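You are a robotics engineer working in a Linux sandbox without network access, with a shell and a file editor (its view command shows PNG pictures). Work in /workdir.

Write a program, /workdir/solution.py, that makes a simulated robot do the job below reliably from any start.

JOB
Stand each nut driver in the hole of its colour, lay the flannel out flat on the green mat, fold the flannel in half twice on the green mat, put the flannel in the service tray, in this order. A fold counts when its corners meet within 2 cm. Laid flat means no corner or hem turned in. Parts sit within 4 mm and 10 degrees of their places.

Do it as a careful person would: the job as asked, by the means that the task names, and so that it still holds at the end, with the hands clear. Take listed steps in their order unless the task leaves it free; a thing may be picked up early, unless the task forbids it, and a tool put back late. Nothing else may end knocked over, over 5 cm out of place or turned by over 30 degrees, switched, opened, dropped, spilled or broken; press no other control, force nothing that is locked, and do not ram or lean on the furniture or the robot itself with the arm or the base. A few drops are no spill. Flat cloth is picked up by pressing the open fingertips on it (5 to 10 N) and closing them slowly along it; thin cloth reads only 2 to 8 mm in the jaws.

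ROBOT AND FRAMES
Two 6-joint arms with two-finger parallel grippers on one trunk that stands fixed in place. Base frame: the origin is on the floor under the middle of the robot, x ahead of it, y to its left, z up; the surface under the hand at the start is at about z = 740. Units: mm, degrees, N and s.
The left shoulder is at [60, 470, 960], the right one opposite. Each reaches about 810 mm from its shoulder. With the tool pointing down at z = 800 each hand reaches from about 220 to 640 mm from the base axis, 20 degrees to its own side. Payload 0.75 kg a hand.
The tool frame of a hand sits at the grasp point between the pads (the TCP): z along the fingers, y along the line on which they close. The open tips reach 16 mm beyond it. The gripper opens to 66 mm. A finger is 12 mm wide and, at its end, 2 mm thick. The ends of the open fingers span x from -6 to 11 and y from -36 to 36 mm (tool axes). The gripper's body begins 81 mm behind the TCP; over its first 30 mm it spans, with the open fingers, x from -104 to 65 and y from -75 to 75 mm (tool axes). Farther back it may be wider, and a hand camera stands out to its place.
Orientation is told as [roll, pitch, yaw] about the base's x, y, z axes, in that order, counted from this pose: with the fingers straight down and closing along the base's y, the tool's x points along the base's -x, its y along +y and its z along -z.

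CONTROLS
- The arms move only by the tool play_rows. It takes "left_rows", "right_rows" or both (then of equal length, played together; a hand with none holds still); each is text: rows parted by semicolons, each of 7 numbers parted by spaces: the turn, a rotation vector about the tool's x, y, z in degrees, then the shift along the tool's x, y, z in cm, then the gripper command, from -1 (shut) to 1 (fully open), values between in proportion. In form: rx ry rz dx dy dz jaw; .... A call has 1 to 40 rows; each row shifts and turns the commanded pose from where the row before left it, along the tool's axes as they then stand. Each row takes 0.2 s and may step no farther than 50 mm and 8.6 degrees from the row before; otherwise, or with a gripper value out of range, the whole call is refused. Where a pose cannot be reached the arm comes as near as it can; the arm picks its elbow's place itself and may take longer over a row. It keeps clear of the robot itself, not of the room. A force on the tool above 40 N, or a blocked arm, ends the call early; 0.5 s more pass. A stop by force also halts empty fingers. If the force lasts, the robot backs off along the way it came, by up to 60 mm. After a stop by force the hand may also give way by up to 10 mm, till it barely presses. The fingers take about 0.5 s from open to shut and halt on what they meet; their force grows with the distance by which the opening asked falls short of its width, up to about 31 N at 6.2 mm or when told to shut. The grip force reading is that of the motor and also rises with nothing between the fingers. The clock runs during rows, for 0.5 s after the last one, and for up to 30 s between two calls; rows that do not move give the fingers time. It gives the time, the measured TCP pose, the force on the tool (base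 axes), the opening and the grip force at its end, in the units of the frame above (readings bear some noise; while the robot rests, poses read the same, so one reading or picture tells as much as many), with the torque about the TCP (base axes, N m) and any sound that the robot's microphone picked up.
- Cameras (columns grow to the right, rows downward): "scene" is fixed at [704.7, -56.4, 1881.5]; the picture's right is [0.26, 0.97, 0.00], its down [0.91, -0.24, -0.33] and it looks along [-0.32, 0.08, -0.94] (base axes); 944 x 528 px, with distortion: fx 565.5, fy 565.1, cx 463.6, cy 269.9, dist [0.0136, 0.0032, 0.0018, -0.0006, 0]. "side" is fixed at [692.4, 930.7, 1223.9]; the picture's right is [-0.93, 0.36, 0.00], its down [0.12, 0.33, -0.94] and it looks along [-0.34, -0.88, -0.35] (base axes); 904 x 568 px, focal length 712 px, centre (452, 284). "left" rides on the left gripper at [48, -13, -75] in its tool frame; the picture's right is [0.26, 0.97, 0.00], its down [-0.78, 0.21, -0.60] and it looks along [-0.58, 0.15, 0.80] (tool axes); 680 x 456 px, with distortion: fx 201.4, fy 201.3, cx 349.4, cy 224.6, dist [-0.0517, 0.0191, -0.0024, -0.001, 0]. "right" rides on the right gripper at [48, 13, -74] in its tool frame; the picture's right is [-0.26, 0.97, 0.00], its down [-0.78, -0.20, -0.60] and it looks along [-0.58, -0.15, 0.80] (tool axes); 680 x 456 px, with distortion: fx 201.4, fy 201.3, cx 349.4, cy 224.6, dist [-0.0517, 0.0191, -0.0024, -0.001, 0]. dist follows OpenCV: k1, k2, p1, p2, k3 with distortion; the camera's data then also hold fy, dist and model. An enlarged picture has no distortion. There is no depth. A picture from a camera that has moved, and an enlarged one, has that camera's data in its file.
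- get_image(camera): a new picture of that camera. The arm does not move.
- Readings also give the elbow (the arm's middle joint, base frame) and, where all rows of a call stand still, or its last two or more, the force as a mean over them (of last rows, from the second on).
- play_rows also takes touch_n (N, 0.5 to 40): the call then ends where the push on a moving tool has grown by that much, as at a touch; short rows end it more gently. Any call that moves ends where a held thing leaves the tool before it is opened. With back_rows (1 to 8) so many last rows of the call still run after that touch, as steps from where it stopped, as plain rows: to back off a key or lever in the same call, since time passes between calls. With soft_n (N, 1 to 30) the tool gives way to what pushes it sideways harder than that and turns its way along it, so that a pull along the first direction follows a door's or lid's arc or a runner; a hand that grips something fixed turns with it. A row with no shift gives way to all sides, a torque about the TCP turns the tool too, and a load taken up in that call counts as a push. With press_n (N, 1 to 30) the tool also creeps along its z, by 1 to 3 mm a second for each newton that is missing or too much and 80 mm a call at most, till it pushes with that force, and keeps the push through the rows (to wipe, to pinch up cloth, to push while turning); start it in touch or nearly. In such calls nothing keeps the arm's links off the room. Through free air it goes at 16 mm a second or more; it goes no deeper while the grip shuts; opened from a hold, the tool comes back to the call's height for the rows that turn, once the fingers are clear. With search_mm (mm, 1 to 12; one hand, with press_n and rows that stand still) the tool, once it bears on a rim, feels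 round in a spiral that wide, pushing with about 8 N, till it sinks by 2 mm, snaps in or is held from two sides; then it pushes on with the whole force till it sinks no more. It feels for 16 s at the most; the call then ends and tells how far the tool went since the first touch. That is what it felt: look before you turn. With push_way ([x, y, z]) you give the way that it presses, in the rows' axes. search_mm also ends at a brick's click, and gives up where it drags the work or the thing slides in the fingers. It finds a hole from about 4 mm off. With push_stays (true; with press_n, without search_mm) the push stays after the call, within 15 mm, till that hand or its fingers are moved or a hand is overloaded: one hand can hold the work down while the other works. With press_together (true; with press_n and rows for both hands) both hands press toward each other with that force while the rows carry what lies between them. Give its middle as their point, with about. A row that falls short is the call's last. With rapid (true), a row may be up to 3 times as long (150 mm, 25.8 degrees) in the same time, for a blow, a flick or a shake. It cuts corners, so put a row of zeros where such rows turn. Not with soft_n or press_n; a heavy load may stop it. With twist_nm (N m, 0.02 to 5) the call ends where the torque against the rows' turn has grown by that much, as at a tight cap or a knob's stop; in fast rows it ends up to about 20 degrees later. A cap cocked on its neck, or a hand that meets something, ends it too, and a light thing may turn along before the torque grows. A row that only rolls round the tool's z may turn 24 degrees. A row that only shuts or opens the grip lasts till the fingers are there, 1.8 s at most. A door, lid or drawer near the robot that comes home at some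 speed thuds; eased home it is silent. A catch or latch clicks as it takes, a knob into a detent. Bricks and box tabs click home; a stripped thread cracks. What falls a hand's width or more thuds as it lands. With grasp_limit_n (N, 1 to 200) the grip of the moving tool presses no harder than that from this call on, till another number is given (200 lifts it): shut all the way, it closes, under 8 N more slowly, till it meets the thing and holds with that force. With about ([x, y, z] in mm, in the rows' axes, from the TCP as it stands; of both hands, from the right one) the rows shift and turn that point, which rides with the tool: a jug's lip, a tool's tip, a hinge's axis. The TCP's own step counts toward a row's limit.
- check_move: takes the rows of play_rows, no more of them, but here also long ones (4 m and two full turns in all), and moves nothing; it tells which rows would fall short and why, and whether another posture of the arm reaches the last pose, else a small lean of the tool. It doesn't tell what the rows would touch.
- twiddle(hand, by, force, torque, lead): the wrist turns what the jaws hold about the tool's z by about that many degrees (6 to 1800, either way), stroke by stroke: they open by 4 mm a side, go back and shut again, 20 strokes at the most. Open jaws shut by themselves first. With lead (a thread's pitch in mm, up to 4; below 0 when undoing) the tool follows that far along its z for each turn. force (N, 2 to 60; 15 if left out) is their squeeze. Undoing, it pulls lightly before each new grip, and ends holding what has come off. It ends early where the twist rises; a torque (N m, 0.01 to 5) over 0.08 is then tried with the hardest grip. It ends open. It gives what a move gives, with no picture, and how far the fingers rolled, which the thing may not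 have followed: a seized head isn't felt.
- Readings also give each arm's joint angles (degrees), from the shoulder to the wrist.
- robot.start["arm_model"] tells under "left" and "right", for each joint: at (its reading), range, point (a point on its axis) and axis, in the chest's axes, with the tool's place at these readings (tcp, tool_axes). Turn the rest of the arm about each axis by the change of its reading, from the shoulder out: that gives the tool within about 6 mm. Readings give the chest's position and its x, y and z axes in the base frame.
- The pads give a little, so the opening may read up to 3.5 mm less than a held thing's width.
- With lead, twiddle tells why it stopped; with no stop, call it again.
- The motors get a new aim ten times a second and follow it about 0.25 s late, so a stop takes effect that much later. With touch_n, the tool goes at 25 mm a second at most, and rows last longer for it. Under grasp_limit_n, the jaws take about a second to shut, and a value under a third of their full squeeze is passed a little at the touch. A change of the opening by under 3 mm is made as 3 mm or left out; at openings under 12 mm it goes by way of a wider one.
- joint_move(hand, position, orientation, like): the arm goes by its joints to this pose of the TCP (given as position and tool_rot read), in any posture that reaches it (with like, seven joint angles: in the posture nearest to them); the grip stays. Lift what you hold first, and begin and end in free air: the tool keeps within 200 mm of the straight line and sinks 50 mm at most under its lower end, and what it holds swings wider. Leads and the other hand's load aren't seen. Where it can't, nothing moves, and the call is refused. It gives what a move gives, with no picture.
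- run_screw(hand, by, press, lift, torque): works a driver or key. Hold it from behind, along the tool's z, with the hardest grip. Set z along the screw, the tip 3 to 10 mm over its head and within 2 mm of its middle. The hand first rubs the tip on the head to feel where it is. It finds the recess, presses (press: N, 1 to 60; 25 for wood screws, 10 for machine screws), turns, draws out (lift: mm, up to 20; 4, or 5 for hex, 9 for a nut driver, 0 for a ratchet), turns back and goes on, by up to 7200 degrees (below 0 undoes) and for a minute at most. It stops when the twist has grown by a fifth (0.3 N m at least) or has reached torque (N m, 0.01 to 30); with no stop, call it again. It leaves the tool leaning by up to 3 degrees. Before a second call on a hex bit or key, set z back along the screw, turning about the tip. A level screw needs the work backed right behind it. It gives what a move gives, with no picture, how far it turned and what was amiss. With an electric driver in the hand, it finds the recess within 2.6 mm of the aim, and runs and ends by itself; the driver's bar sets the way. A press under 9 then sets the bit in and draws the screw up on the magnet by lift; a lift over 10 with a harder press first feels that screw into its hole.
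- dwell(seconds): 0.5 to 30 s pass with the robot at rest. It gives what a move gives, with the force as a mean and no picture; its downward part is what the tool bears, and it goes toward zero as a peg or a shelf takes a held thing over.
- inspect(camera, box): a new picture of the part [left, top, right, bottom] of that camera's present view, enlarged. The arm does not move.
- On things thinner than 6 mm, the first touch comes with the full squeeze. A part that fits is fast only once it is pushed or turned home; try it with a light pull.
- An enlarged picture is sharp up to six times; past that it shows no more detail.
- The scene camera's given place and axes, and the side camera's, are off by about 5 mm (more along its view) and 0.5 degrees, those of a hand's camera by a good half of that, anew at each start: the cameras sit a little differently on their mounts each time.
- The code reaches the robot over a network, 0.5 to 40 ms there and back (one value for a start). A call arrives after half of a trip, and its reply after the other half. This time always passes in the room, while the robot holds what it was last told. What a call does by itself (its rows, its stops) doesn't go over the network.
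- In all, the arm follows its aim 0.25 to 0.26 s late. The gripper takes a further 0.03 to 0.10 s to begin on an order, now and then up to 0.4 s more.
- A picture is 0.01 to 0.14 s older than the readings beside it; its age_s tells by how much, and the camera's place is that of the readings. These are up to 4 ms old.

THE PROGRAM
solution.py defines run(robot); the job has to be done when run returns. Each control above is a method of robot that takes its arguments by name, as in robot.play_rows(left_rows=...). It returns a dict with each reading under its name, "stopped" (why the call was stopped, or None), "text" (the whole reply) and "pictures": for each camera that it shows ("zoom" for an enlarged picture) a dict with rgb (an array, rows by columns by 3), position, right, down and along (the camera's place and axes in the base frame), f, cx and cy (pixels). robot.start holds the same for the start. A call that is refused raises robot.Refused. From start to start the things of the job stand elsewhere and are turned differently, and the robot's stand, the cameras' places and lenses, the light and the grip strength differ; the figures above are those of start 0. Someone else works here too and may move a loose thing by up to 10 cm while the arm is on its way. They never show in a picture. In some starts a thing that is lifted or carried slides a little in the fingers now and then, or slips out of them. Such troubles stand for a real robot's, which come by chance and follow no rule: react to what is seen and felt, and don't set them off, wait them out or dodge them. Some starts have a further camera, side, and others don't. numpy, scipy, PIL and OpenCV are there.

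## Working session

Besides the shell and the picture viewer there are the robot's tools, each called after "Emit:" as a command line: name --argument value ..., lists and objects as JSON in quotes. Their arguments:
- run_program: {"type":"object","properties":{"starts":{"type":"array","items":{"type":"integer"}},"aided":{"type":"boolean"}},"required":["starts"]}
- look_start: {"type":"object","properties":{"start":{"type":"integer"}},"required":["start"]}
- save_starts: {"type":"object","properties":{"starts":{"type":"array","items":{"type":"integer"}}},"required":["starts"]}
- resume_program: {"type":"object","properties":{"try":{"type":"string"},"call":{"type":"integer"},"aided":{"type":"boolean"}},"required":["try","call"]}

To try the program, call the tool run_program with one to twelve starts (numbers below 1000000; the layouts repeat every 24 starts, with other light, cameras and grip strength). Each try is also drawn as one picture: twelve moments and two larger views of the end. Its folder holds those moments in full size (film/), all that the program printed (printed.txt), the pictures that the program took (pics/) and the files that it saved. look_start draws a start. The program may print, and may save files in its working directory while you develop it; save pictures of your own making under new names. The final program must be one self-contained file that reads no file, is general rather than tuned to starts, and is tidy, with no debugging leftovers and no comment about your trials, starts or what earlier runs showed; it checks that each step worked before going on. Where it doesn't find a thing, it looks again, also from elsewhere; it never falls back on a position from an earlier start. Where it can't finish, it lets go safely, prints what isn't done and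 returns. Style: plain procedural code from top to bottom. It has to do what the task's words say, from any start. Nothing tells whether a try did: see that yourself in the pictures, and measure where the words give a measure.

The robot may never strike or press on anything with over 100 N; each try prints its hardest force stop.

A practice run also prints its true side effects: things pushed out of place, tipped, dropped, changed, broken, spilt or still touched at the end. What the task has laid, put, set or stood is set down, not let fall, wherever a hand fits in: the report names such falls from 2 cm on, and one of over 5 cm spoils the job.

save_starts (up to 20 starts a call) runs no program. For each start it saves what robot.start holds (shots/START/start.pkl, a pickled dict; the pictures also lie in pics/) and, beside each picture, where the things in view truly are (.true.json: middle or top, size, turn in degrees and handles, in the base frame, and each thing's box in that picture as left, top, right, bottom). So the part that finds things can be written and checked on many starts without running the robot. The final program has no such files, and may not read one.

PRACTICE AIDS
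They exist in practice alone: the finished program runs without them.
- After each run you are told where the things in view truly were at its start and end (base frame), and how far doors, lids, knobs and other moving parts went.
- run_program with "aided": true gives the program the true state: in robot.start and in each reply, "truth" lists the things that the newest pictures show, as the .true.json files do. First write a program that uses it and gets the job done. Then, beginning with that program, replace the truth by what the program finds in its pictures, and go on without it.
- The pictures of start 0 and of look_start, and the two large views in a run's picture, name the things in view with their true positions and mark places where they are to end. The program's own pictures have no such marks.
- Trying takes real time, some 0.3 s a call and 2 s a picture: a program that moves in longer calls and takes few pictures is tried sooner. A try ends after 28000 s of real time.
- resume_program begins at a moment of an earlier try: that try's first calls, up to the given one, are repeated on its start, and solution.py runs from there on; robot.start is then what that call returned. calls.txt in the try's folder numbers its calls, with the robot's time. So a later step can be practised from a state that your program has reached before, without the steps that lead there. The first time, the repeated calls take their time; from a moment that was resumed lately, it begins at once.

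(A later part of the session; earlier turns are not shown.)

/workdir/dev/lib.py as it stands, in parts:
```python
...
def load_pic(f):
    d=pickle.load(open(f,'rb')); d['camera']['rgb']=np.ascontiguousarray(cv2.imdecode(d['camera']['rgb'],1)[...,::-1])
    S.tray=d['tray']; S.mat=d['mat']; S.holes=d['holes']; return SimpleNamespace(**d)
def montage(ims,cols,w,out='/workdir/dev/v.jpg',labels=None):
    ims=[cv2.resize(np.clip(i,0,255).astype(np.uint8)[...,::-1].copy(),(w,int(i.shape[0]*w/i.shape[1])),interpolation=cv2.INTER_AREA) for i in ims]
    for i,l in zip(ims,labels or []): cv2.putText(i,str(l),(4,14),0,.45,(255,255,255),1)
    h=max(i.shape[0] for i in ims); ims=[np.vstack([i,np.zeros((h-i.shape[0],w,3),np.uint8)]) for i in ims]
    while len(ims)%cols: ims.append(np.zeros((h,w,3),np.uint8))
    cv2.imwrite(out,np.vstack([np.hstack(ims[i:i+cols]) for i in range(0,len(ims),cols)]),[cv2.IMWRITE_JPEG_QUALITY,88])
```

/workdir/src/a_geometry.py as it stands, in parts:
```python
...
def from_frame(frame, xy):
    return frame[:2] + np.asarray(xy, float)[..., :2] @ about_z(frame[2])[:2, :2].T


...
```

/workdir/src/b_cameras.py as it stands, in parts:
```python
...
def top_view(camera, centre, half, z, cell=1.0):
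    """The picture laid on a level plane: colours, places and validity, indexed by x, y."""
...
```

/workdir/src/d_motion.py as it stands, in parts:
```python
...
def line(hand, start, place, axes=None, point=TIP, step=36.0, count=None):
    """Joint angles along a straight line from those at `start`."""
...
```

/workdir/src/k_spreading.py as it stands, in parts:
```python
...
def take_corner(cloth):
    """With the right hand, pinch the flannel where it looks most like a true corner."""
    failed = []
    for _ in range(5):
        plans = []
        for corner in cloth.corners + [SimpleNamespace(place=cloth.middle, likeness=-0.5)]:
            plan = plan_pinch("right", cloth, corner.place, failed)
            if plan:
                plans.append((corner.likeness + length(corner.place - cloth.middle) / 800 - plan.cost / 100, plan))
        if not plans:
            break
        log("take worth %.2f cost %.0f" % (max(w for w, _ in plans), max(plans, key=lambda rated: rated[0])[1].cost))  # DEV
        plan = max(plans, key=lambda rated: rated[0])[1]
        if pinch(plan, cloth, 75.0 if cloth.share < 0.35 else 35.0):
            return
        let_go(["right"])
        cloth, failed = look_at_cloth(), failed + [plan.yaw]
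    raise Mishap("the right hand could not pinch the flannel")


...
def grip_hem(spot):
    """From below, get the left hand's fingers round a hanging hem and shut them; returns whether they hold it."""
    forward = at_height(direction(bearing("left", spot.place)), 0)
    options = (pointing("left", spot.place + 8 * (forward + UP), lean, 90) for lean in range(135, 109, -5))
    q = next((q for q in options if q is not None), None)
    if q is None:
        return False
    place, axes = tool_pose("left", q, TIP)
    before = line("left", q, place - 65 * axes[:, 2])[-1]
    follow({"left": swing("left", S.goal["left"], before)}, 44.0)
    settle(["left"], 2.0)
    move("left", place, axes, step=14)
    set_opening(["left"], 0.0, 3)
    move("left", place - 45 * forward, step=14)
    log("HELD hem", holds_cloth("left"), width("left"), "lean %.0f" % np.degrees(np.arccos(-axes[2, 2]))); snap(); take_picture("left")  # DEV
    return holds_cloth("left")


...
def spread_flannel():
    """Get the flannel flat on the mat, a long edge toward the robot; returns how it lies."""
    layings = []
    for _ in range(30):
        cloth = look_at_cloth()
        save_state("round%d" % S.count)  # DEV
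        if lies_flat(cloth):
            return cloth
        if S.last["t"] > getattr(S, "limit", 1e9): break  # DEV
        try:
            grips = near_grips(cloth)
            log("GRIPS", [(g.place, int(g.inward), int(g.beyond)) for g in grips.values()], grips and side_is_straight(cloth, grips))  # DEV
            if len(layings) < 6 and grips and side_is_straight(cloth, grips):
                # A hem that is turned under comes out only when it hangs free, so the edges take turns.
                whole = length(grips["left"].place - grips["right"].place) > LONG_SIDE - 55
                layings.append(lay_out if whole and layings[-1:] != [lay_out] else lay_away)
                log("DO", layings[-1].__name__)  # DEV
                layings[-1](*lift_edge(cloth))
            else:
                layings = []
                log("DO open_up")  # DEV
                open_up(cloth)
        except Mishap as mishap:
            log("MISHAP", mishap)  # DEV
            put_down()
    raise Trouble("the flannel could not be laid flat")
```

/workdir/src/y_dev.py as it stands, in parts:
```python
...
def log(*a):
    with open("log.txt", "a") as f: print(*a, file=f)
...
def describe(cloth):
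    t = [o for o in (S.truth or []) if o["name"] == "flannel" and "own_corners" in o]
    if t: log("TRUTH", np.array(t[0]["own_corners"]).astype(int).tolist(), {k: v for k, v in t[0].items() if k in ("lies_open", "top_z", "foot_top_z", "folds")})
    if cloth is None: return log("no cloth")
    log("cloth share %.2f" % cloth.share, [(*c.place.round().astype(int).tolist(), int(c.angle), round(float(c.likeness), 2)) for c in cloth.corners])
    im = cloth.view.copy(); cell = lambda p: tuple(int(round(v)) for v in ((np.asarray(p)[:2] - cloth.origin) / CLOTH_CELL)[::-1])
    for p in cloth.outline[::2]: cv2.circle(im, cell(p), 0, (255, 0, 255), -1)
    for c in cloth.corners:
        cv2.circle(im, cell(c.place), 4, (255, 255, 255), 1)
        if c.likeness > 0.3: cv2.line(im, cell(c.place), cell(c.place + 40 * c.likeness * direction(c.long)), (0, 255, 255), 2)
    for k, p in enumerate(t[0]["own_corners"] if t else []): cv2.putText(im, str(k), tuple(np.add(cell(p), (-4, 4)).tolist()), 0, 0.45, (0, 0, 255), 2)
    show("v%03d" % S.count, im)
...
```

View /workdir/dev/v.jpg

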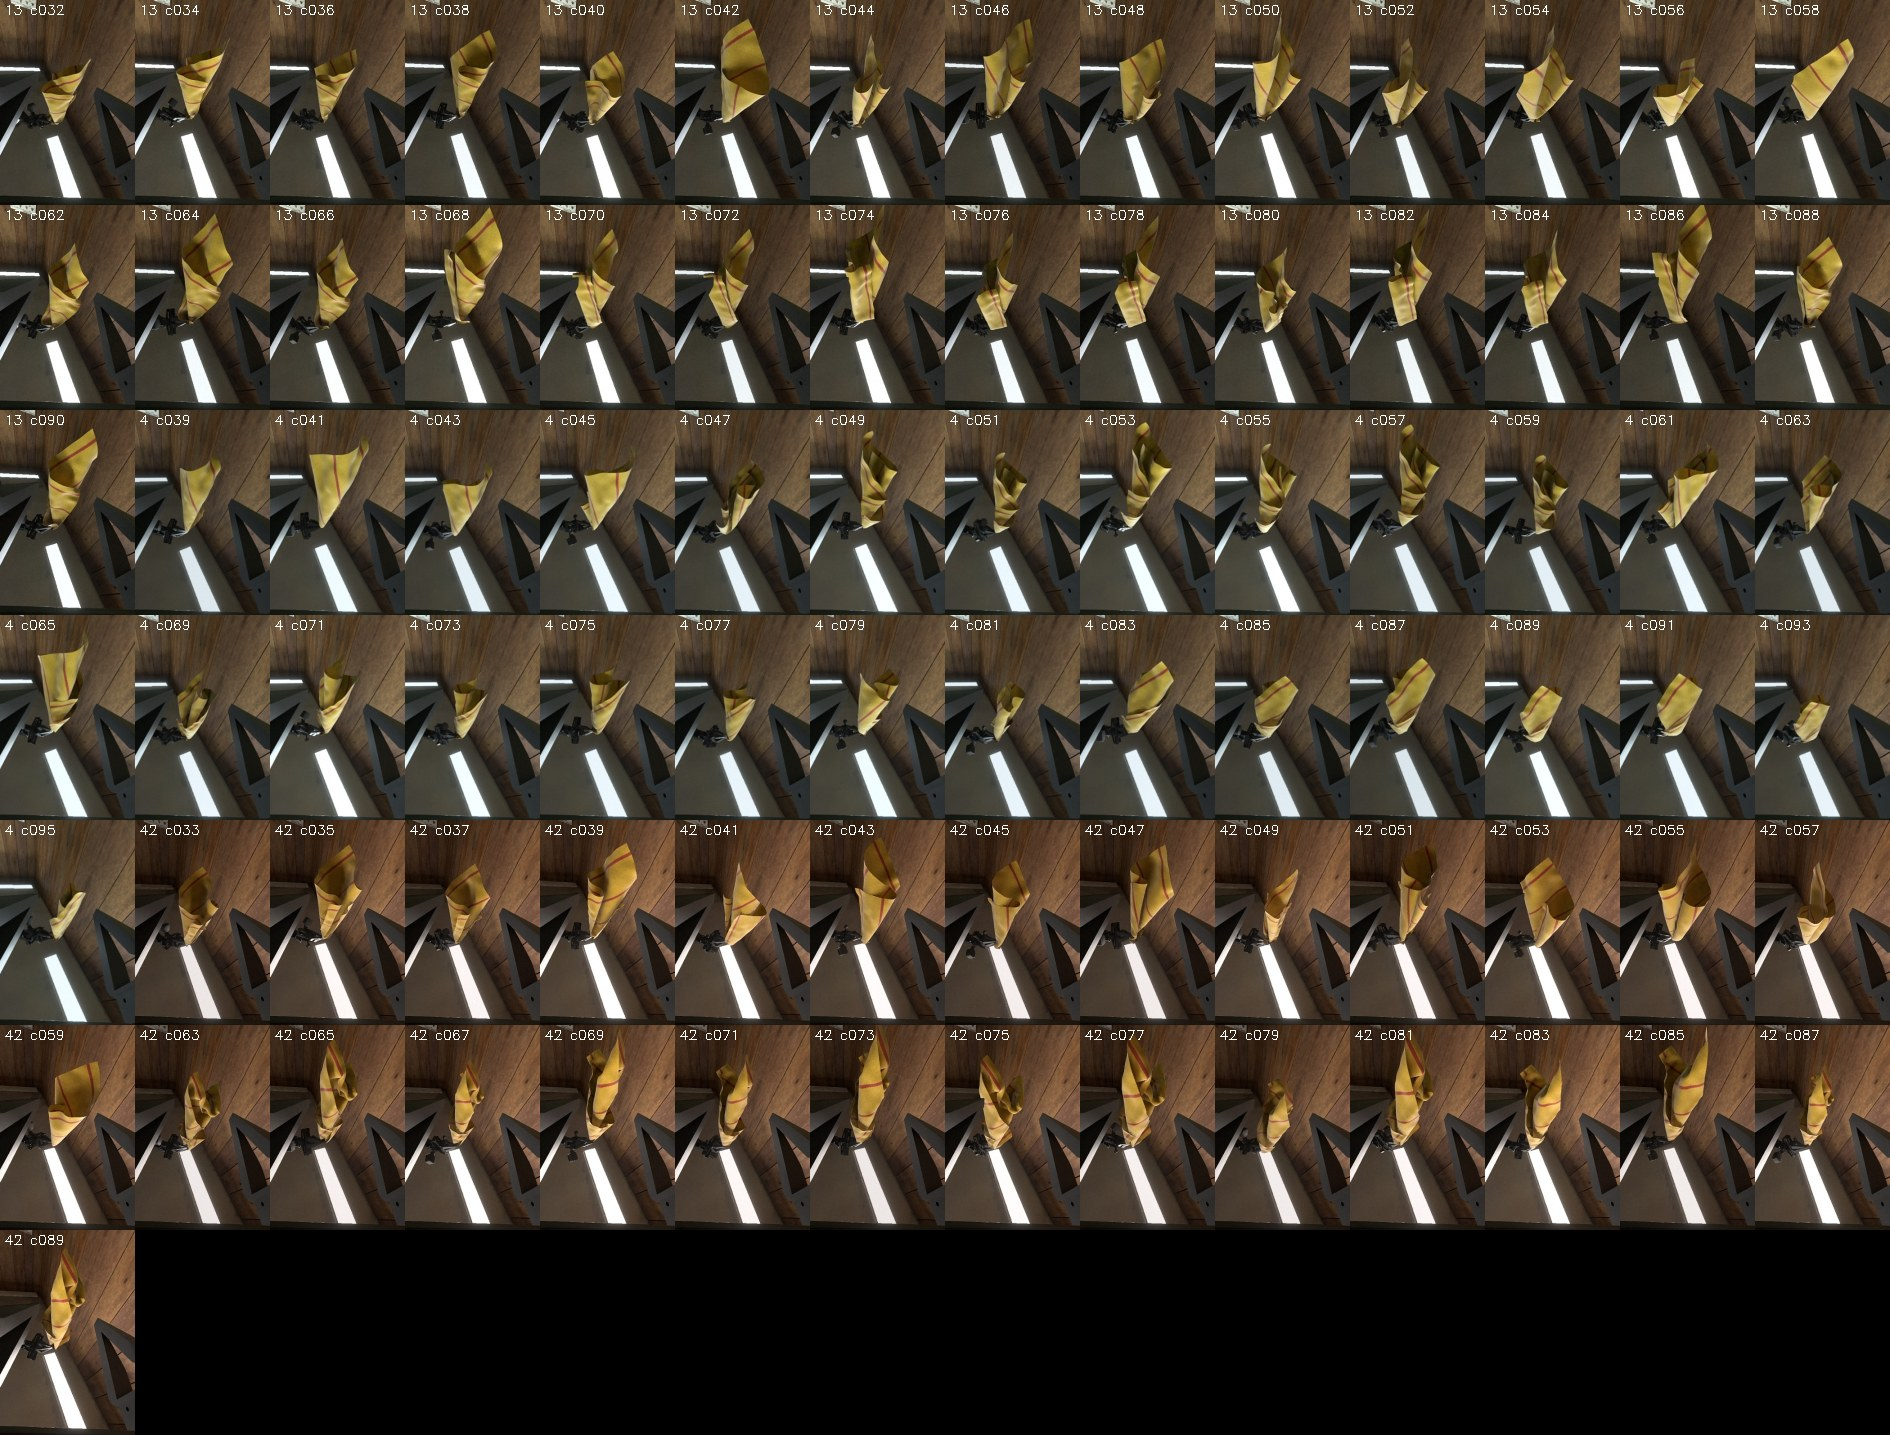

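```bash
cd /workdir; for r in 053 049; do for d in runs/${r}_start*; do echo $d $(grep -a "^take worth\|^grip.*right\|^HELD pinch\|^HELD hem\|^DO" $d/log.txt | awk '/DO open_up/{p=1} /DO lay/{p=0} p' | sed 's/grip right.*\] w /w/; s/ g .*//; s/take worth//; s/HELD pinch//; s/DO open_up/|/; s/HELD hem/HEM/; s/lean.*//' | tr '\n' ' ' | cut -c1-230); done; done; for d in runs/074_start*; do echo $d $(grep -a "^take worth\|^GRIP .*right\|^HELD pinch\|^HELD hem\|^DO" $d/log.txt | awk '/DO open_up/{p=1} /DO lay/{p=0} p' | sed 's/GRIP.*), /w/; s/)\]//; s/take worth//; s/HELD pinch//; s/DO open_up/|/; s/HELD hem/HEM/; s/lean.*//' | tr '\n' ' ' | cut -c1-260); done
```

```text
runs/053_start0 | 0.80 cost 28 w6.6 True 2.3 HEM True 2.0 | 1.01 cost 28 w0.0 False 0.0 1.01 cost 29 w1.7 True 1.7 HEM True 1.7
runs/053_start1 | 0.83 cost 31 w1.8 True 1.5 | 0.90 cost 28 w6.3 True 2.4 HEM True 2.0
runs/053_start14 | 0.74 cost 41 w1.9 True 1.9 HEM True 10.8 | 0.74 cost 30 w2.4 True 2.4 HEM True 1.9 | 0.28 cost 26 w6.2 False 0.0 0.25 cost 29 w2.2 True 2.2 HEM True 1.9
runs/053_start18 | 0.77 cost 27 w4.8 True 2.5 HEM True 1.7 | 1.04 cost 28 w3.6 True 1.4 HEM True 1.8
runs/053_start2 | 0.84 cost 31 w0.0 False 0.0 0.85 cost 27 w6.8 True 2.8 HEM True 1.8
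runs/053_start20 | 0.84 cost 30 w4.6 True 1.9 HEM True 1.9
runs/053_start3 | 0.88 cost 27 w2.2 True 2.2 HEM True 1.6 | 0.89 cost 30 w2.4 True 2.4 HEM True 1.6
runs/053_start5 | 0.80 cost 29 w6.1 True 1.6 HEM True 1.6
runs/053_start6 | 0.86 cost 28 w0.0 False 0.0 0.83 cost 30 w2.3 True 2.3 HEM True 2.6 | 0.96 cost 29 w2.3 True 2.3 HEM True 1.8
runs/053_start7 | 0.72 cost 28 w2.1 True 2.1 HEM True 1.8 | 0.64 cost 35 w2.4 True 2.4 HEM True 2.4
runs/049_start0 | 0.82 cost 28 w2.3 True 2.3 HEM True 1.7 | 0.82 cost 33 w2.0 True 2.0 HEM True 2.0 | 0.88 cost 29 w7.3 True 2.3 HEM True 1.7 | 0.95 cost 34 w5.9 True 2.0 HEM True 2.0
runs/049_start10 | 0.71 cost 29 w6.5 True 1.9 HEM True 1.5
runs/049_start14 | 0.76 cost 39 w0.0 False 0.0 0.73 cost 42 w1.9 True 1.9 HEM True 1.7 | 0.97 cost 28 w5.0 False 0.0 0.94 cost 29 w4.1 True 2.4 HEM True 1.7 | 0.29 cost 33 w6.0 True 2.4 HEM True 1.9
runs/049_start18 | 0.75 cost 28 w6.1 True 1.7 HEM True 1.8 | 0.94 cost 29 w2.1 True 2.1 HEM True 1.8
runs/049_start2 | 0.84 cost 31 w0.0 False 0.0 0.87 cost 27 w7.0 True 2.5 HEM True 1.5
runs/049_start20 | 0.84 cost 30 w1.9 True 1.9 HEM True 1.6 | 0.96 cost 28 w1.6 True 1.6 HEM True 1.6
runs/049_start5 | 0.77 cost 28 w6.8 True 2.2 HEM True 1.6 | 1.03 cost 27 w2.2 True 2.2 HEM True 1.6
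runs/049_start7 | 0.74 cost 28 w2.4 True 2.1 HEM True 1.5 | 0.75 cost 35 w2.1 True 2.1 HEM True 1.8 | 0.84 cost 32 w2.1 True 2.1 HEM True 1.8 | 0.69 cost 29 w1.8 True 1.5 HEM True 1.8 | 0.97 cost 32 w0.0 False 0.0 0.94 cost 35 w6.0
runs/074_start11 | 0.54 cost 29 w7.8 [1.9] HEM True 1.4 | 0.96 cost 30 w0.0 [0.0] 0.93 cost 33 w2.4 [2.4] HEM True 2.2 | 0.90 cost 27 w1.9 [1.9] HEM True 1.9
runs/074_start12 | 0.28 cost 28 w4.8 [4.5] HEM True 1.8 | 0.96 cost 28 w2.1 [2.1] HEM True 1.8 | 0.21 cost 20 w3.9 [2.1]
runs/074_start13 | 0.79 cost 28 w6.2 [4.4] | 0.83 cost 28 w3.0 [3.0] | 0.38 cost 31 w4.4 [2.3] | 0.90 cost 29 w3.5 [3.2] HEM True 1.6 | 0.88 cost 32 w2.1 [2.1] HEM True 1.8
runs/074_start29 | 0.83 cost 28 w6.9 [2.3] HEM True 1.7 | 0.13 cost 28 w6.6 [2.0] HEM True 1.8
runs/074_start31 | 0.73 cost 28 w2.7 [2.6] HEM True 1.7 | 0.90 cost 29 w2.4 [2.4] HEM True 2.0
runs/074_start38 | 0.86 cost 29 w8.4 [2.8] HEM True 1.8 | 0.85 cost 34 w4.2 [2.1] HEM True 1.8
runs/074_start4 | 0.85 cost 29 w6.2 [1.6] | 0.32 cost 29 w15.9 [3.5] | 0.76 cost 29 w2.2 [2.2] HEM True 1.6 | 0.16 cost 18 w7.3 [5.4]
runs/074_start42 | 0.86 cost 26 w6.6 [6.4] | 0.48 cost 30 w1.1 [0.9] | 0.39 cost 31 w7.3 [2.2] | 0.71 cost 31 w0.0 [0.0] 0.75 cost 31 w2.2 [2.2] HEM True 2.4
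runs/074_start44 | 0.85 cost 26 w7.6 [5.0] | 0.25 cost 26 w2.2 [2.2] HEM True 1.4 | 0.75 cost 30 w7.9 [3.2] HEM True 1.8 | 0.91 cost 29 w2.5 [2.2] HEM True 1.8
runs/074_start8 | 0.89 cost 27 w7.7 [2.9] HEM False 0.0 | 0.81 cost 29 w7.0 [3.8] HEM True 1.9 | 0.81 cost 38 w4.8 [0.0] 0.75 cost 44 w6.4 [2.2] HEM True 1.9 | 0.93 cost 33 w2.2 [2.2] HEM False 0.0 HEM True 1.3
```

```bash
cd /workdir; cat > dev/t42.py <<'EOF'
exec(open('/workdir/dev/lib.py').read())
import re
ims=[];labs=[]
for d in sorted(glob.glob('/workdir/runs/%s_start*'%sys.argv[1])):
    L=open(d+'/log.txt',errors='ignore').read().split('\n'); last=None; n=0
    for i,l in enumerate(L):
        m=re.match(r'STATE round(\d+)',l)
        if m: last=int(m.group(1))
        if l.startswith("GRIP [('right'") and last and n<2:
            v=[float(x) for x in re.findall(r'-?\d+\.?\d*',l)]; yaw,spot=v[0],np.array(v[2:4]); n+=1
            p=load_pic(d+'/c%03d_scenez.pkl'%last); im=top_view(p.camera,spot,70,745,0.5)[0].copy()
            for s in (-1,1):
                a=[tuple((140+2*from_frame(np.array([0,0,yaw]),[x,s*19]))[::-1].astype(int).tolist()) for x in (-6,6)]; cv2.line(im,*a,(0,0,255),2)
            ims.append(im); labs.append(d.split('start')[1]+' w%.1f'%v[-1]); last=None
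montage(ims,7,270,labels=labs)
EOF
python3 dev/t42.py 074
```

```text
(no output)
```

View /workdir/dev/v.jpg

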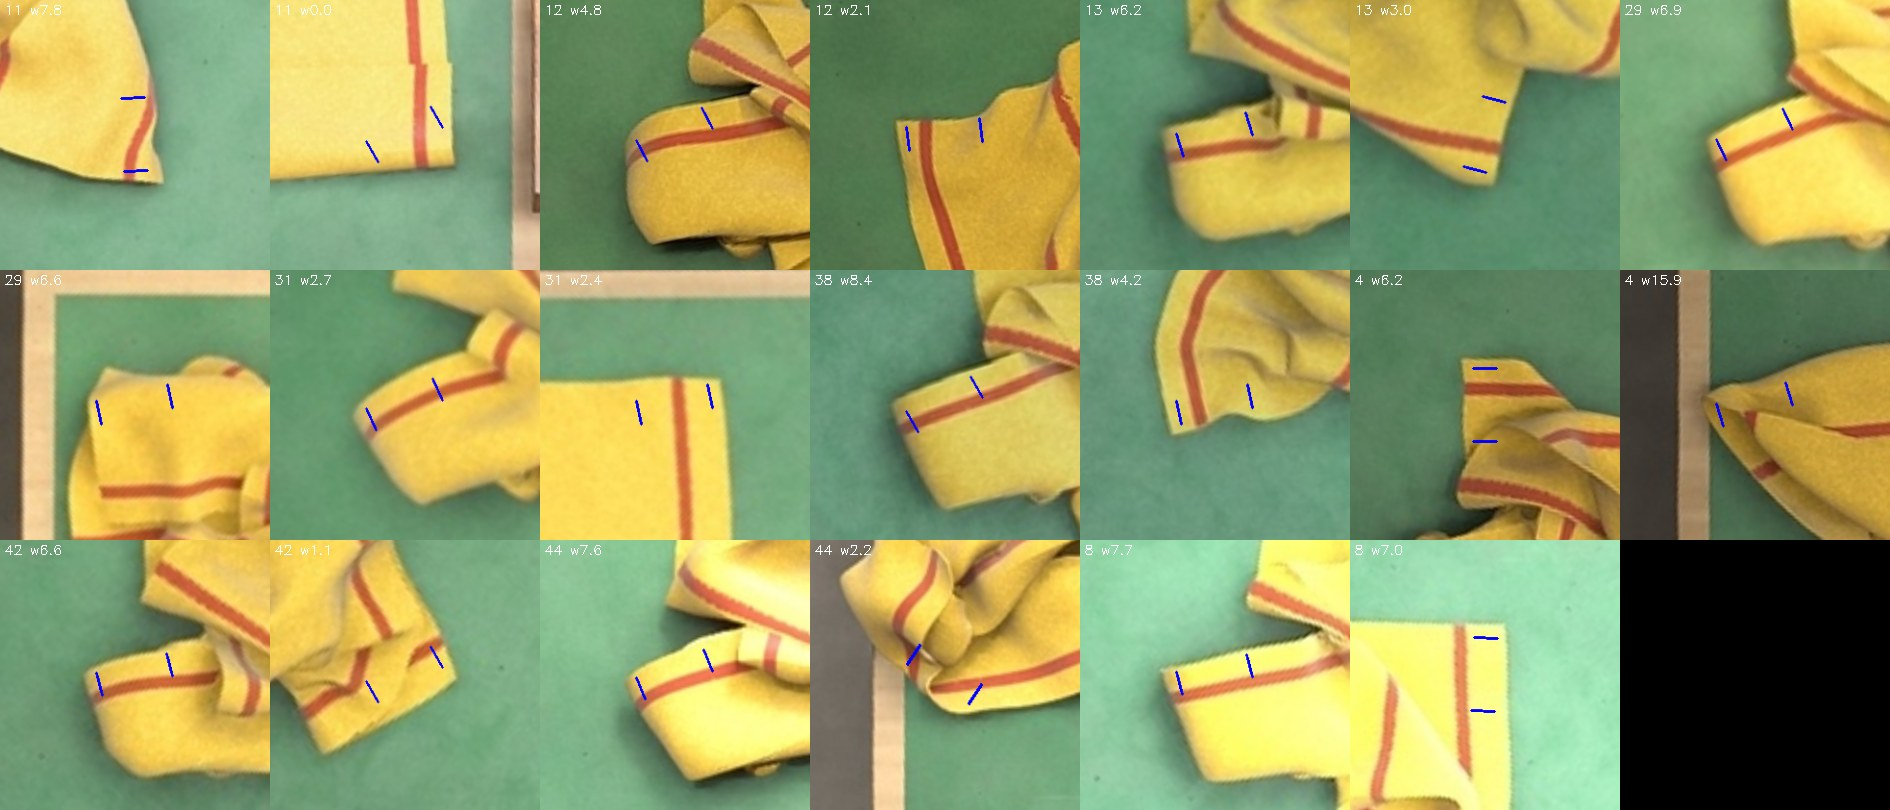

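```bash
cd /workdir; cat > dev/t43.py <<'EOF'
exec(open('/workdir/dev/lib.py').read())
import re
ims=[];labs=[]
for d in sorted(glob.glob('/workdir/runs/%s_start*'%sys.argv[1])):
    L=open(d+'/log.txt',errors='ignore').read().split('\n'); last=None; n=0
    for i,l in enumerate(L):
        m=re.match(r'\s+pic c(\d+)_scenez',l)
        if m: last=int(m.group(1))
        if l.startswith("cloth share"): seen=last
        if l.startswith("GRIP [('left'") and 'right' in l:
            g=eval(l[5:].replace('array','np.array')); res=next((x for x in L[i:] if x.startswith(('SPAN','MISHAP','beyond'))),'')[:9]; held=eval(next(x for x in L[i:] if x.startswith('HELD'))[11:])
            print(d.split('start')[1],seen,res,[(h[0],yaw,lean,(at[:2]-spot).round().tolist(),round(at[2]),w,w2) for (h,yaw,lean,spot,at,w),w2 in zip(g,held)])
            if res.startswith('MIS') or min(held)<.7:
              p=load_pic(d+'/c%03d_scenez.pkl'%seen)
              for (h,yaw,lean,spot,at,w),w2 in zip(g,held):
                im=top_view(p.camera,spot,70,742,0.5)[0].copy()
                for s in (-1,1):
                    a=[tuple((140+2*from_frame(np.array([0,0,yaw]),[x,s*22]))[::-1].astype(int).tolist()) for x in (-6,6)]; cv2.line(im,*a,(0,0,255),2)
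                cv2.circle(im,tuple((140+2*(at[:2]-spot))[::-1].astype(int).tolist()),3,(0,0,0),-1)
                ims.append(im); labs.append(d.split('start')[1]+' %s w%.1f %s'%(h[0],w2,res))
montage(ims,6,300,labels=labs)
EOF
python3 dev/t43.py 074
```

```text
11 55 SPAN 303. [('l', -102, 20, [24.0, -13.0], 743, 1.6, 1.6), ('r', 97, 0, [24.0, 1.0], 745, 10.5, 8.9)]
11 57 SPAN 277. [('l', -87, 28, [21.0, -9.0], 743, 1.6, 1.6), ('r', 90, 0, [25.0, 0.0], 744, 1.9, 1.6)]
11 71 MISHAP th [('l', -94, 16, [24.0, -13.0], 742, 1.4, 1.4), ('r', 85, 0, [24.0, -2.0], 744, 0.0, 0.0)]
12 64 SPAN 267. [('l', -83, 16, [20.0, -6.0], 741, 2.4, 2.1), ('r', 96, 0, [26.0, 3.0], 742, 6.9, 6.6)]
12 79 MISHAP th [('l', -97, 0, [23.0, -10.0], 740, 1.8, 1.8), ('r', 92, 0, [26.0, 2.0], 742, 0.0, 0.0)]
29 45 SPAN 288. [('l', -85, 8, [24.0, -7.0], 742, 2.2, 2.1), ('r', 106, 0, [26.0, 7.0], 741, 2.3, 2.3)]
29 47 MISHAP th [('l', -87, 0, [26.0, -5.0], 741, 2.0, 1.8), ('r', 94, 0, [28.0, 6.0], 741, 2.7, 1.8)]
29 55 SPAN 387. [('l', -103, 12, [28.0, -10.0], 742, 2.3, 2.1), ('r', 81, 0, [25.0, -2.0], 741, 2.5, 2.0)]
29 57 SPAN 385. [('l', -90, 0, [24.0, -5.0], 741, 4.9, 2.0), ('r', 85, 0, [24.0, -1.0], 742, 2.7, 2.3)]
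29 59 SPAN 362. [('l', -93, 0, [27.0, -8.0], 742, 6.4, 2.3), ('r', 89, 0, [25.0, 2.0], 742, 2.3, 2.3)]
29 61 SPAN 364. [('l', -99, 0, [25.0, -10.0], 741, 2.1, 2.0), ('r', 94, 0, [24.0, 5.0], 742, 2.6, 2.5)]
31 54 SPAN 378. [('l', -82, 16, [23.0, -12.0], 742, 2.7, 2.7), ('r', 94, 0, [29.0, 2.0], 741, 2.4, 2.3)]
31 58 SPAN 378. [('l', -85, 0, [24.0, -8.0], 746, 3.7, 2.5), ('r', 88, 0, [27.0, 3.0], 741, 3.0, 2.6)]
31 60 SPAN 379. [('l', -92, 16, [30.0, -9.0], 744, 2.6, 2.0), ('r', 94, 0, [30.0, 4.0], 741, 1.6, 1.6)]
31 62 SPAN 381. [('l', -80, 0, [24.0, -5.0], 741, 2.0, 1.9), ('r', 89, 0, [27.0, 2.0], 741, 3.1, 2.0)]
31 64 SPAN 376. [('l', -87, 8, [29.0, -4.0], 742, 2.4, 2.3), ('r', 87, 0, [28.0, 2.0], 742, 3.6, 2.7)]
31 66 SPAN 371. [('l', -94, 0, [27.0, -10.0], 742, 3.0, 2.9), ('r', 87, 0, [26.0, 2.0], 741, 3.2, 3.2)]
38 59 MISHAP th [('l', -106, 0, [19.0, -8.0], 741, 2.4, 2.4), ('r', 77, 0, [21.0, 0.0], 740, 1.8, 1.8)]
38 83 SPAN 394. [('l', -99, 0, [22.0, -7.0], 741, 2.8, 2.8), ('r', 101, 0, [24.0, 8.0], 742, 1.8, 1.8)]
38 85 SPAN 385. [('l', -102, 0, [22.0, -10.0], 741, 2.8, 2.8), ('r', 94, 0, [21.0, 7.0], 740, 1.8, 1.8)]
38 87 SPAN 377. [('l', -90, 0, [24.0, -5.0], 741, 2.8, 2.4), ('r', 93, 0, [24.0, 4.0], 741, 1.8, 1.8)]
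4 121 MISHAP th [('l', -108, 0, [24.0, -11.0], 741, 1.6, 1.6), ('r', 73, 0, [19.0, 1.0], 743, 0.0, 0.0)]
44 106 SPAN 345. [('l', -92, 28, [22.0, -12.0], 743, 2.2, 1.8), ('r', 85, 0, [25.0, -3.0], 741, 2.9, 1.8)]
44 108 SPAN 367. [('l', -94, 8, [21.0, -12.0], 742, 2.2, 2.2), ('r', 85, 0, [23.0, -2.0], 742, 1.4, 1.4)]
8 79 SPAN 373. [('l', -83, 20, [24.0, -19.0], 742, 3.2, 2.9), ('r', 92, 0, [28.0, 2.0], 742, 1.9, 1.9)]
```

View /workdir/dev/v.jpg

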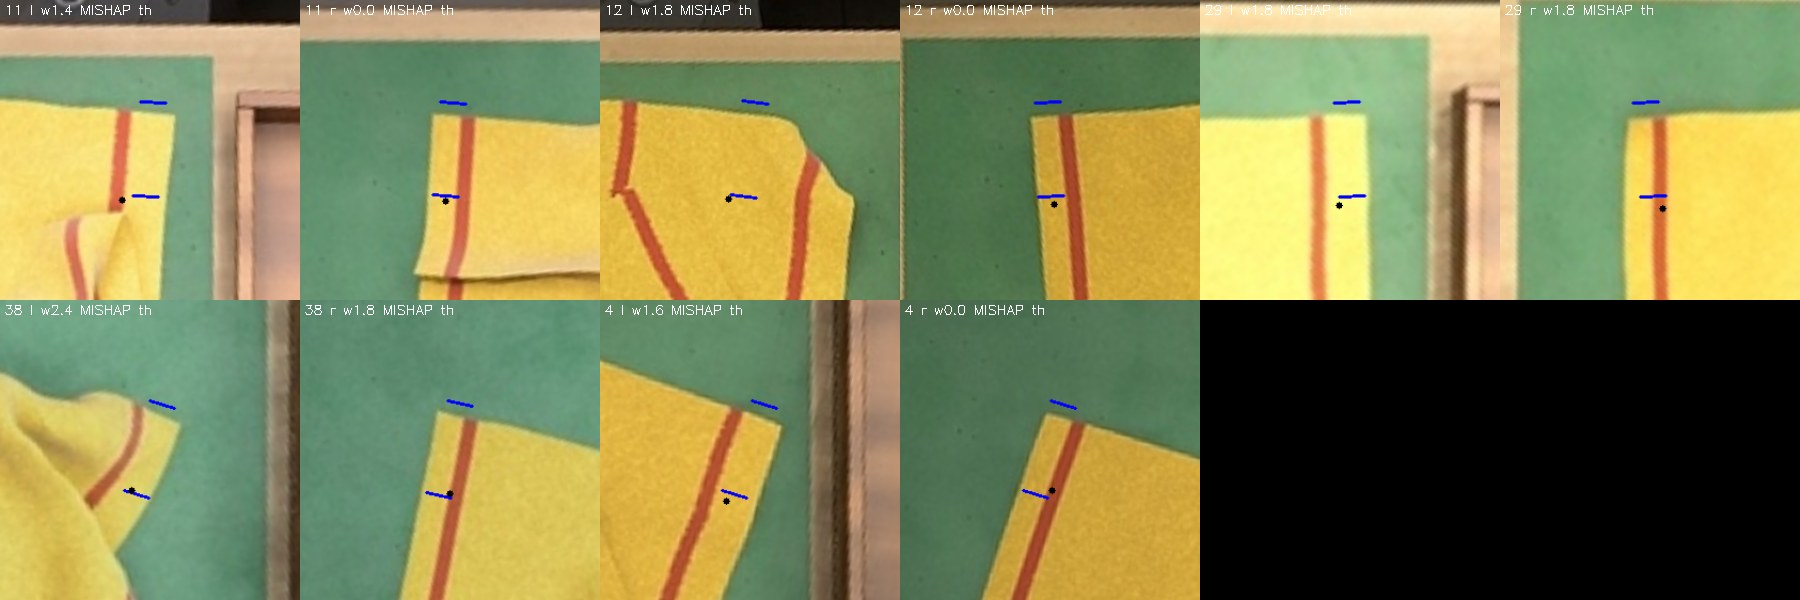

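```bash
cd /workdir; awk '/STATE round47 /{f=1} /STATE round49/{f=0} f' runs/074_start29/log.txt | grep -a "^\[\|TEXT\|MISH" | sed 's/q\[[^]]*\]//g' | cut -c1-250 | tail -22;  awk '/STATE round59 /{f=1} /STATE round61/{f=0} f' runs/074_start38/log.txt | grep -a "^\[\|TEXT\|MISH" | sed 's/q\[[^]]*\]//g' | cut -c1-250 | tail -20
```

```text
[ 442  420.8] n4  | l [418.8  15.4 746.3] e[ -2.4   2.9 -19.7]  F[  8 -12  -5] w1.8 g9 | r [ 432.  -348.6  759.3] e[-5.6 -1.3 -7.1]  F[ 0 -1 -4] w1.8 g22 
[ 444  421.5] n0 {'joints': 1} | l [418.1  15.9 746.4] e[ -3.1   3.4 -19.6]  F[ 1  0 -3] w1.8 g9 
[ 446  422.2] n0 {'joints': 1} | r [ 432.9 -348.5  760.1] e[-4.6 -1.2 -6.3]  F[ 0  0 -2] w1.8 g22 
[ 451  424.7] n15  | l [421.2  21.  879.9] e[ -29.4    0.3 -221.1]  F[-10  13  -1] w0.0 g0 | r [ 428.1 -331.1  884. ] e[ -20.7   -7.3 -217. ]  F[-3 -2  0] w1.8 g22 stopped in row 7 (left hand): the held thing left the tool; the commanded pose is now 
      TEXT left joints allow a turn about the tool's z of: [130.0, -210.0] right joints allow a turn about the tool's z of: [250.0, -100.0] stopped in row 7 (left hand): the held thing left the tool; the commanded pose is now the measured one
[ 452  425.4] n0 {'joints': 1} | l [421.5  21.9 880.2] e[0.3 1.  0.3]  F[ 1 -1 -2] w0.0 g1 
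[ 454  426.2] n0 {'joints': 1} | r [ 428.4 -331.7  883.2] e[ 0.3 -0.7 -0.9]  F[-5 -2  1] w1.8 g22 
[ 459  428.6] n9  | l [ 452.5   21.7 1098. ] e[ 1.9  1.  -3. ]  F[ 11 -13   6] w0.0 g1 | r [ 445.6 -322.1 1096.2] e[-3.3  1.7 -4.8]  F[-8 -3 -5] w1.8 g23 
[ 461  429.4] n1  | l [ 452.4   21.8 1099. ] e[ 1.9  1.2 -2. ]  F[ 11 -14   8] w0.0 g1 | r [ 447.7 -335.2 1096. ] e[-1.1  1.6 -5. ]  F[10  4  5] w1.8 g22 
[ 462  430.1] n1  | l [ 452.5   21.8 1099.1] e[ 2.   1.2 -1.9]  F[ 6 -9  4] w0.0 g1 | r [ 449.2 -349.2 1095.8] e[ 0.4  0.6 -5.2]  F[9 4 5] w1.8 g22 
[ 463  430.9] n1  | l [ 452.7   21.6 1098.7] e[ 2.2  0.9 -2.3]  F[ 11 -14   8] w0.0 g1 | r [ 450.6 -363.5 1096.2] e[ 1.9 -0.7 -4.8]  F[10  3  4] w1.8 g22 
[ 464  431.7] n1  | l [ 452.6   21.8 1098.5] e[ 2.1  1.1 -2.5]  F[ 12 -14   8] w0.0 g1 | r [ 451.1 -375.2 1097. ] e[ 2.5  0.6 -4. ]  F[9 3 4] w1.8 g22 
[ 466  432.5] n1  | l [ 452.6   21.9 1098.5] e[ 2.1  1.2 -2.5]  F[ 11 -13   7] w0.0 g1 | r [ 450.9 -389.  1097.2] e[ 2.3 -0.2 -3.8]  F[10  3  4] w1.8 g22 
[ 467  433.2] n1  | l [ 452.6   22.  1098.6] e[ 2.1  1.3 -2.4]  F[ 10 -13   7] w0.0 g1 | r [ 450.1 -401.  1097.3] e[ 1.6  0.8 -3.7]  F[10  2  4] w1.8 g22 
[ 468  434.0] n1  | l [ 452.6   22.1 1098.6] e[ 2.1  1.4 -2.4]  F[ 11 -12   6] w0.0 g1 | r [ 449.9 -414.9 1096.4] e[ 1.5 -0.1 -4.6]  F[9 2 4] w1.8 g22 
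[ 469  434.7] n1  | l [ 452.6   22.2 1098.6] e[ 2.1  1.6 -2.4]  F[  9 -13   7] w0.0 g1 | r [ 449.2 -428.8 1096.5] e[ 0.9 -1.  -4.5]  F[9 2 4] w1.8 g22 
MISHAP the flannel does not hang between the hands
[ 477  438.3] n15  | l [473.9 -61.5 798.2] e[ 2.7  1.9 -1.8]  F[ 1 -1  3] w0.0 g1 | r [ 470.3 -298.3  797.6] e[ 0.2 -0.  -2.4]  F[2 0 3] w1.8 g22 
[ 479  439.4] n2  | l [473.9 -61.1 796.5] e[ 2.7  2.2 -3.5]  F[-2  3  2] w30.0 g0 | r [ 470.2 -298.3  796.3] e[ 0.2  0.  -3.7]  F[2 0 3] w29.8 g0 
[ 481  441.0] n5  | l [471.9 -56.5 849. ] e[  0.7   6.8 -11. ]  F[ 0  1 -4] w30.0 g0 | r [ 467.2 -299.2  853.6] e[-2.8 -0.9 -6.4]  F[ 0  0 -4] w29.8 g0 
[ 484  446.1] n23  | l [251.8 467.7 996. ] e[ 1.8 -2.3  6. ]  F[5 0 2] w30.0 g0 
[ 488  449.8] n16  | r [ 249.4 -471.   991.4] e[-0.6 -1.   1.4]  F[5 1 2] w29.8 g0 
[ 473  416.3] n17  | l [437.6 194.  793.4] e[ 143.2  -13.3 -307.6]  F[ 2 -2  0] w2.4 g23 | r [ 346.9 -132.1  798.6] e[  52.8  -14.1 -302.4]  F[1 2 0] w0.0 g18 stopped in row 3 (right hand): the held thing left the tool; the commanded pose is now the 
      TEXT left joints allow a turn about the tool's z of: [110.0, -240.0] right joints allow a turn about the tool's z of: [210.0, -140.0] stopped in row 3 (right hand): the held thing left the tool; the commanded pose is now the measured one
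[ 475  417.0] n0 {'joints': 1} | l [436.1 194.8 791.5] e[-1.5  0.8 -1.9]  F[ 6 -3 -1] w2.4 g23 
[ 476  417.7] n0 {'joints': 1} | r [ 347.5 -131.6  799.8] e[0.6 0.5 1.2]  F[ 0  0 -2] w0.0 g18 
[ 482  421.1] n14  | l [ 294.8  205.6 1097.4] e[ 0.4 -1.7 -3.6]  F[ 6 -5  3] w2.4 g23 | r [ 296.6 -117.6 1098. ] e[ 2.5  0.4 -3. ]  F[ 0 -1 -4] w0.0 g18 
[ 483  421.8] n1  | l [ 294.   206.5 1097.1] e[-0.4 -0.8 -3.9]  F[ 4 -4  0] w2.4 g23 | r [ 295.3 -129.6 1099.1] e[ 1.2  1.5 -1.9]  F[ 7 10  6] w0.0 g18 
[ 484  422.5] n1  | l [ 293.9  206.6 1097.1] e[-0.5 -0.7 -3.9]  F[ 5 -5  2] w2.4 g23 | r [ 294.9 -143.1 1098.8] e[ 0.9  0.9 -2.2]  F[ 6 10  6] w0.0 g18 
[ 485  423.2] n1  | l [ 293.9  206.6 1097.2] e[-0.5 -0.7 -3.8]  F[ 4 -4  2] w2.4 g23 | r [ 295.8 -156.5 1099.2] e[ 1.7  0.5 -1.8]  F[ 5 10  5] w0.0 g18 
[ 487  423.9] n1  | l [ 293.8  206.6 1097.2] e[-0.6 -0.7 -3.8]  F[ 4 -4  1] w2.4 g23 | r [ 296.3 -169.9 1099.4] e[ 2.2  0.1 -1.6]  F[5 9 6] w0.0 g19 
[ 488  424.7] n1  | l [ 293.7  206.6 1097.2] e[-0.7 -0.7 -3.8]  F[ 4 -4  2] w2.4 g23 | r [ 295.9 -182.5 1099.7] e[ 1.8  0.6 -1.3]  F[6 8 4] w0.0 g18 
[ 489  425.4] n1  | l [ 293.7  206.6 1097.2] e[-0.7 -0.7 -3.8]  F[ 3 -4  2] w2.4 g23 | r [ 295.  -195.5 1100.9] e[ 1.   0.5 -0.1]  F[5 7 5] w0.0 g18 
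[ 491  426.1] n1  | l [ 293.6  206.7 1097.3] e[-0.8 -0.6 -3.7]  F[ 4 -5  1] w2.1 g23 | r [ 294.9 -208.9 1101.3] e[0.8 0.1 0.3]  F[6 7 4] w0.0 g18 
[ 492  426.8] n1  | l [ 293.6  206.7 1097.3] e[-0.8 -0.6 -3.7]  F[ 5 -3  1] w2.1 g24 | r [ 294.9 -222.3 1101.5] e[ 0.8 -0.3  0.5]  F[4 7 4] w0.0 g18 
[ 493  427.6] n1  | l [ 293.5  206.7 1097.3] e[-0.9 -0.6 -3.7]  F[ 4 -3  1] w2.1 g22 | r [ 295.6 -234.2 1101.3] e[1.6 0.8 0.3]  F[5 6 4] w0.0 g18 
MISHAP the flannel does not hang between the hands
[ 504  431.3] n16  | l [344.7 139.3 798.7] e[ 0.4  1.5 -1.3]  F[1 0 3] w2.1 g23 | r [345.7 -98.3 798.7] e[ 1.6 -1.1 -1.3]  F[1 0 4] w0.0 g19 
[ 507  432.4] n2  | l [345.1 139.8 797.4] e[ 0.7  2.1 -2.6]  F[0 1 3] w30.1 g0 | r [344.6 -98.  797.2] e[ 0.5 -0.8 -2.8]  F[2 2 2] w30.1 g0 
[ 511  433.9] n5  | l [343.7 139.8 855.1] e[-0.6  2.1 -4.9]  F[ 0  1 -5] w30.1 g0 | r [343.9 -99.2 855.1] e[-0.3 -2.  -4.9]  F[ 0 -1 -5] w30.1 g0 
[ 514  437.7] n16  | l [249.6 469.2 990. ] e[-0.4 -0.8 -0. ]  F[ 5 -1  2] w30.1 g0 
[ 517  441.6] n17  | r [ 250.2 -469.7  992.3] e[0.2 0.3 2.3]  F[5 1 2] w30.1 g0 
```

```bash
cd /workdir; for d in runs/074_start*; do echo $d $(grep -a -B1 "^GRIP " $d/log.txt | grep -a "^\[" | grep -ao "w[0-9.]* g[0-9]*" | tr '\n' ',' | sed 's/ //g'); done; echo; for d in runs/053_start*; do echo $d $(grep -a "^grip " $d/log.txt | sed 's/.* w \([0-9.]*\) g \([0-9]*\).*/w\1g\2/' | tr '\n' ','); done; echo; for d in runs/074_start*; do echo $d $(grep -a -B1 "^HELD hem" $d/log.txt | grep -a "^\[" | grep -ao "w[0-9.]* g[0-9]*" | tr '\n' ',' | sed 's/ //g'); done
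```

```text
runs/074_start11 w7.8g15,w1.6g18,w10.5g30,w1.6g21,w1.9g32,w0.0g10,w2.4g30,w1.4g33,w0.0g1,w1.9g20,
runs/074_start12 w4.8g21,w2.4g25,w6.9g23,w2.1g29,w1.8g8,w0.0g5,w3.9g3,
runs/074_start13 w6.2g8,w3.0g26,w4.4g5,w3.5g26,w2.1g25,
runs/074_start29 w2.2g5,w2.3g18,w2.0g9,w2.7g22,w6.6g8,w2.3g6,w2.5g9,w4.9g4,w2.7g5,w6.4g18,w2.3g22,w2.1g22,w2.6g22,
runs/074_start31 w2.7g33,w2.4g26,w2.7g7,w2.4g32,w3.7g34,w3.0g16,w2.6g33,w1.6g33,w2.0g10,w3.1g8,w2.4g33,w3.6g13,w3.0g33,w3.2g34,
runs/074_start38 w8.4g7,w2.4g23,w1.8g23,w4.2g3,w2.8g4,w1.8g7,w2.8g6,w1.8g23,w2.8g10,w1.8g12,
runs/074_start4 w6.2g4,w2.2g33,w1.6g10,w0.0g26,w7.3g31,
runs/074_start42 w6.6g9,w1.1g29,w7.3g5,w0.0g17,w2.2g28,
runs/074_start44 w7.6g30,w2.2g8,w7.9g4,w2.5g34,w2.2g12,w2.9g33,w2.2g33,w1.4g33,
runs/074_start8 w7.7g4,w7.0g2,w4.8g3,w6.4g2,w3.2g6,w1.9g20,w2.2g17,

runs/053_start0 w6.6g11,w1.7g30,w2.3g31,w4.3g4,w2.3g21,w2.0g31,w2.0g31,w4.0g6,w2.0g31,w2.0g31,w2.3g31,w2.3g31,w2.3g30,w0.0g16,w1.7g24,
runs/053_start1 w1.8g20,w6.3g2,w1.9g20,w2.3g19,w5.3g3,w2.4g19,w8.1g9,
runs/053_start14 w1.9g16,w1.9g6,w3.8g3,w2.4g24,w0.0g14,w6.7g2,w6.2g3,w2.2g24,w2.9g5,w2.6g3,
runs/053_start18 w4.8g4,w2.6g15,w2.5g10,w2.9g7,w2.2g33,w2.9g5,w6.2g14,w7.4g16,w2.0g7,w1.3g33,w1.8g32,w3.6g4,
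runs/053_start2 w0.0g14,w6.8g8,w1.8g33,w7.5g9,w1.8g33,w19.0g0,w5.0g4,w6.2g4,w2.8g3,w5.0g5,w1.8g33,w1.5g33,
runs/053_start20 w4.6g3,w2.4g6,w4.6g6,w2.7g9,w5.4g4,w3.5g31,w2.2g31,w3.5g4,w5.9g16,w1.4g31,w2.4g30,w1.9g30,w27.3g0,
runs/053_start3 w2.2g33,w2.4g32,w3.5g5,w1.9g6,w1.9g32,w1.9g18,w1.6g32,w7.0g6,w1.6g33,w2.7g4,w3.0g4,w1.9g2,
runs/053_start5 w6.1g4,w2.5g17,w2.5g7,w2.7g32,w1.9g6,w1.6g32,
runs/053_start6 w0.0g15,w2.3g18,w2.3g21,w2.3g8,w1.6g21,w2.9g5,w1.8g20,w2.1g4,w2.9g4,w1.8g21,w2.6g5,
runs/053_start7 w2.1g33,w2.4g6,w0.0g25,w2.4g33,w1.8g19,w7.5g3,w2.1g4,w1.8g7,w2.4g5,w6.0g4,

runs/074_start11 w1.4g31,w2.2g33,w1.9g33,
runs/074_start12 w1.8g33,w1.8g33,
runs/074_start13 w1.6g26,w1.8g26,
runs/074_start29 w1.7g22,w1.8g22,
runs/074_start31 w1.7g33,w2.0g4,
runs/074_start38 w1.8g23,w1.8g23,
runs/074_start4 w1.6g33,
runs/074_start42 w2.4g33,
runs/074_start44 w1.4g34,w1.8g33,w1.8g30,
runs/074_start8 w0.0g16,w1.9g20,w1.9g20,w0.0g15,w1.3g20,
```

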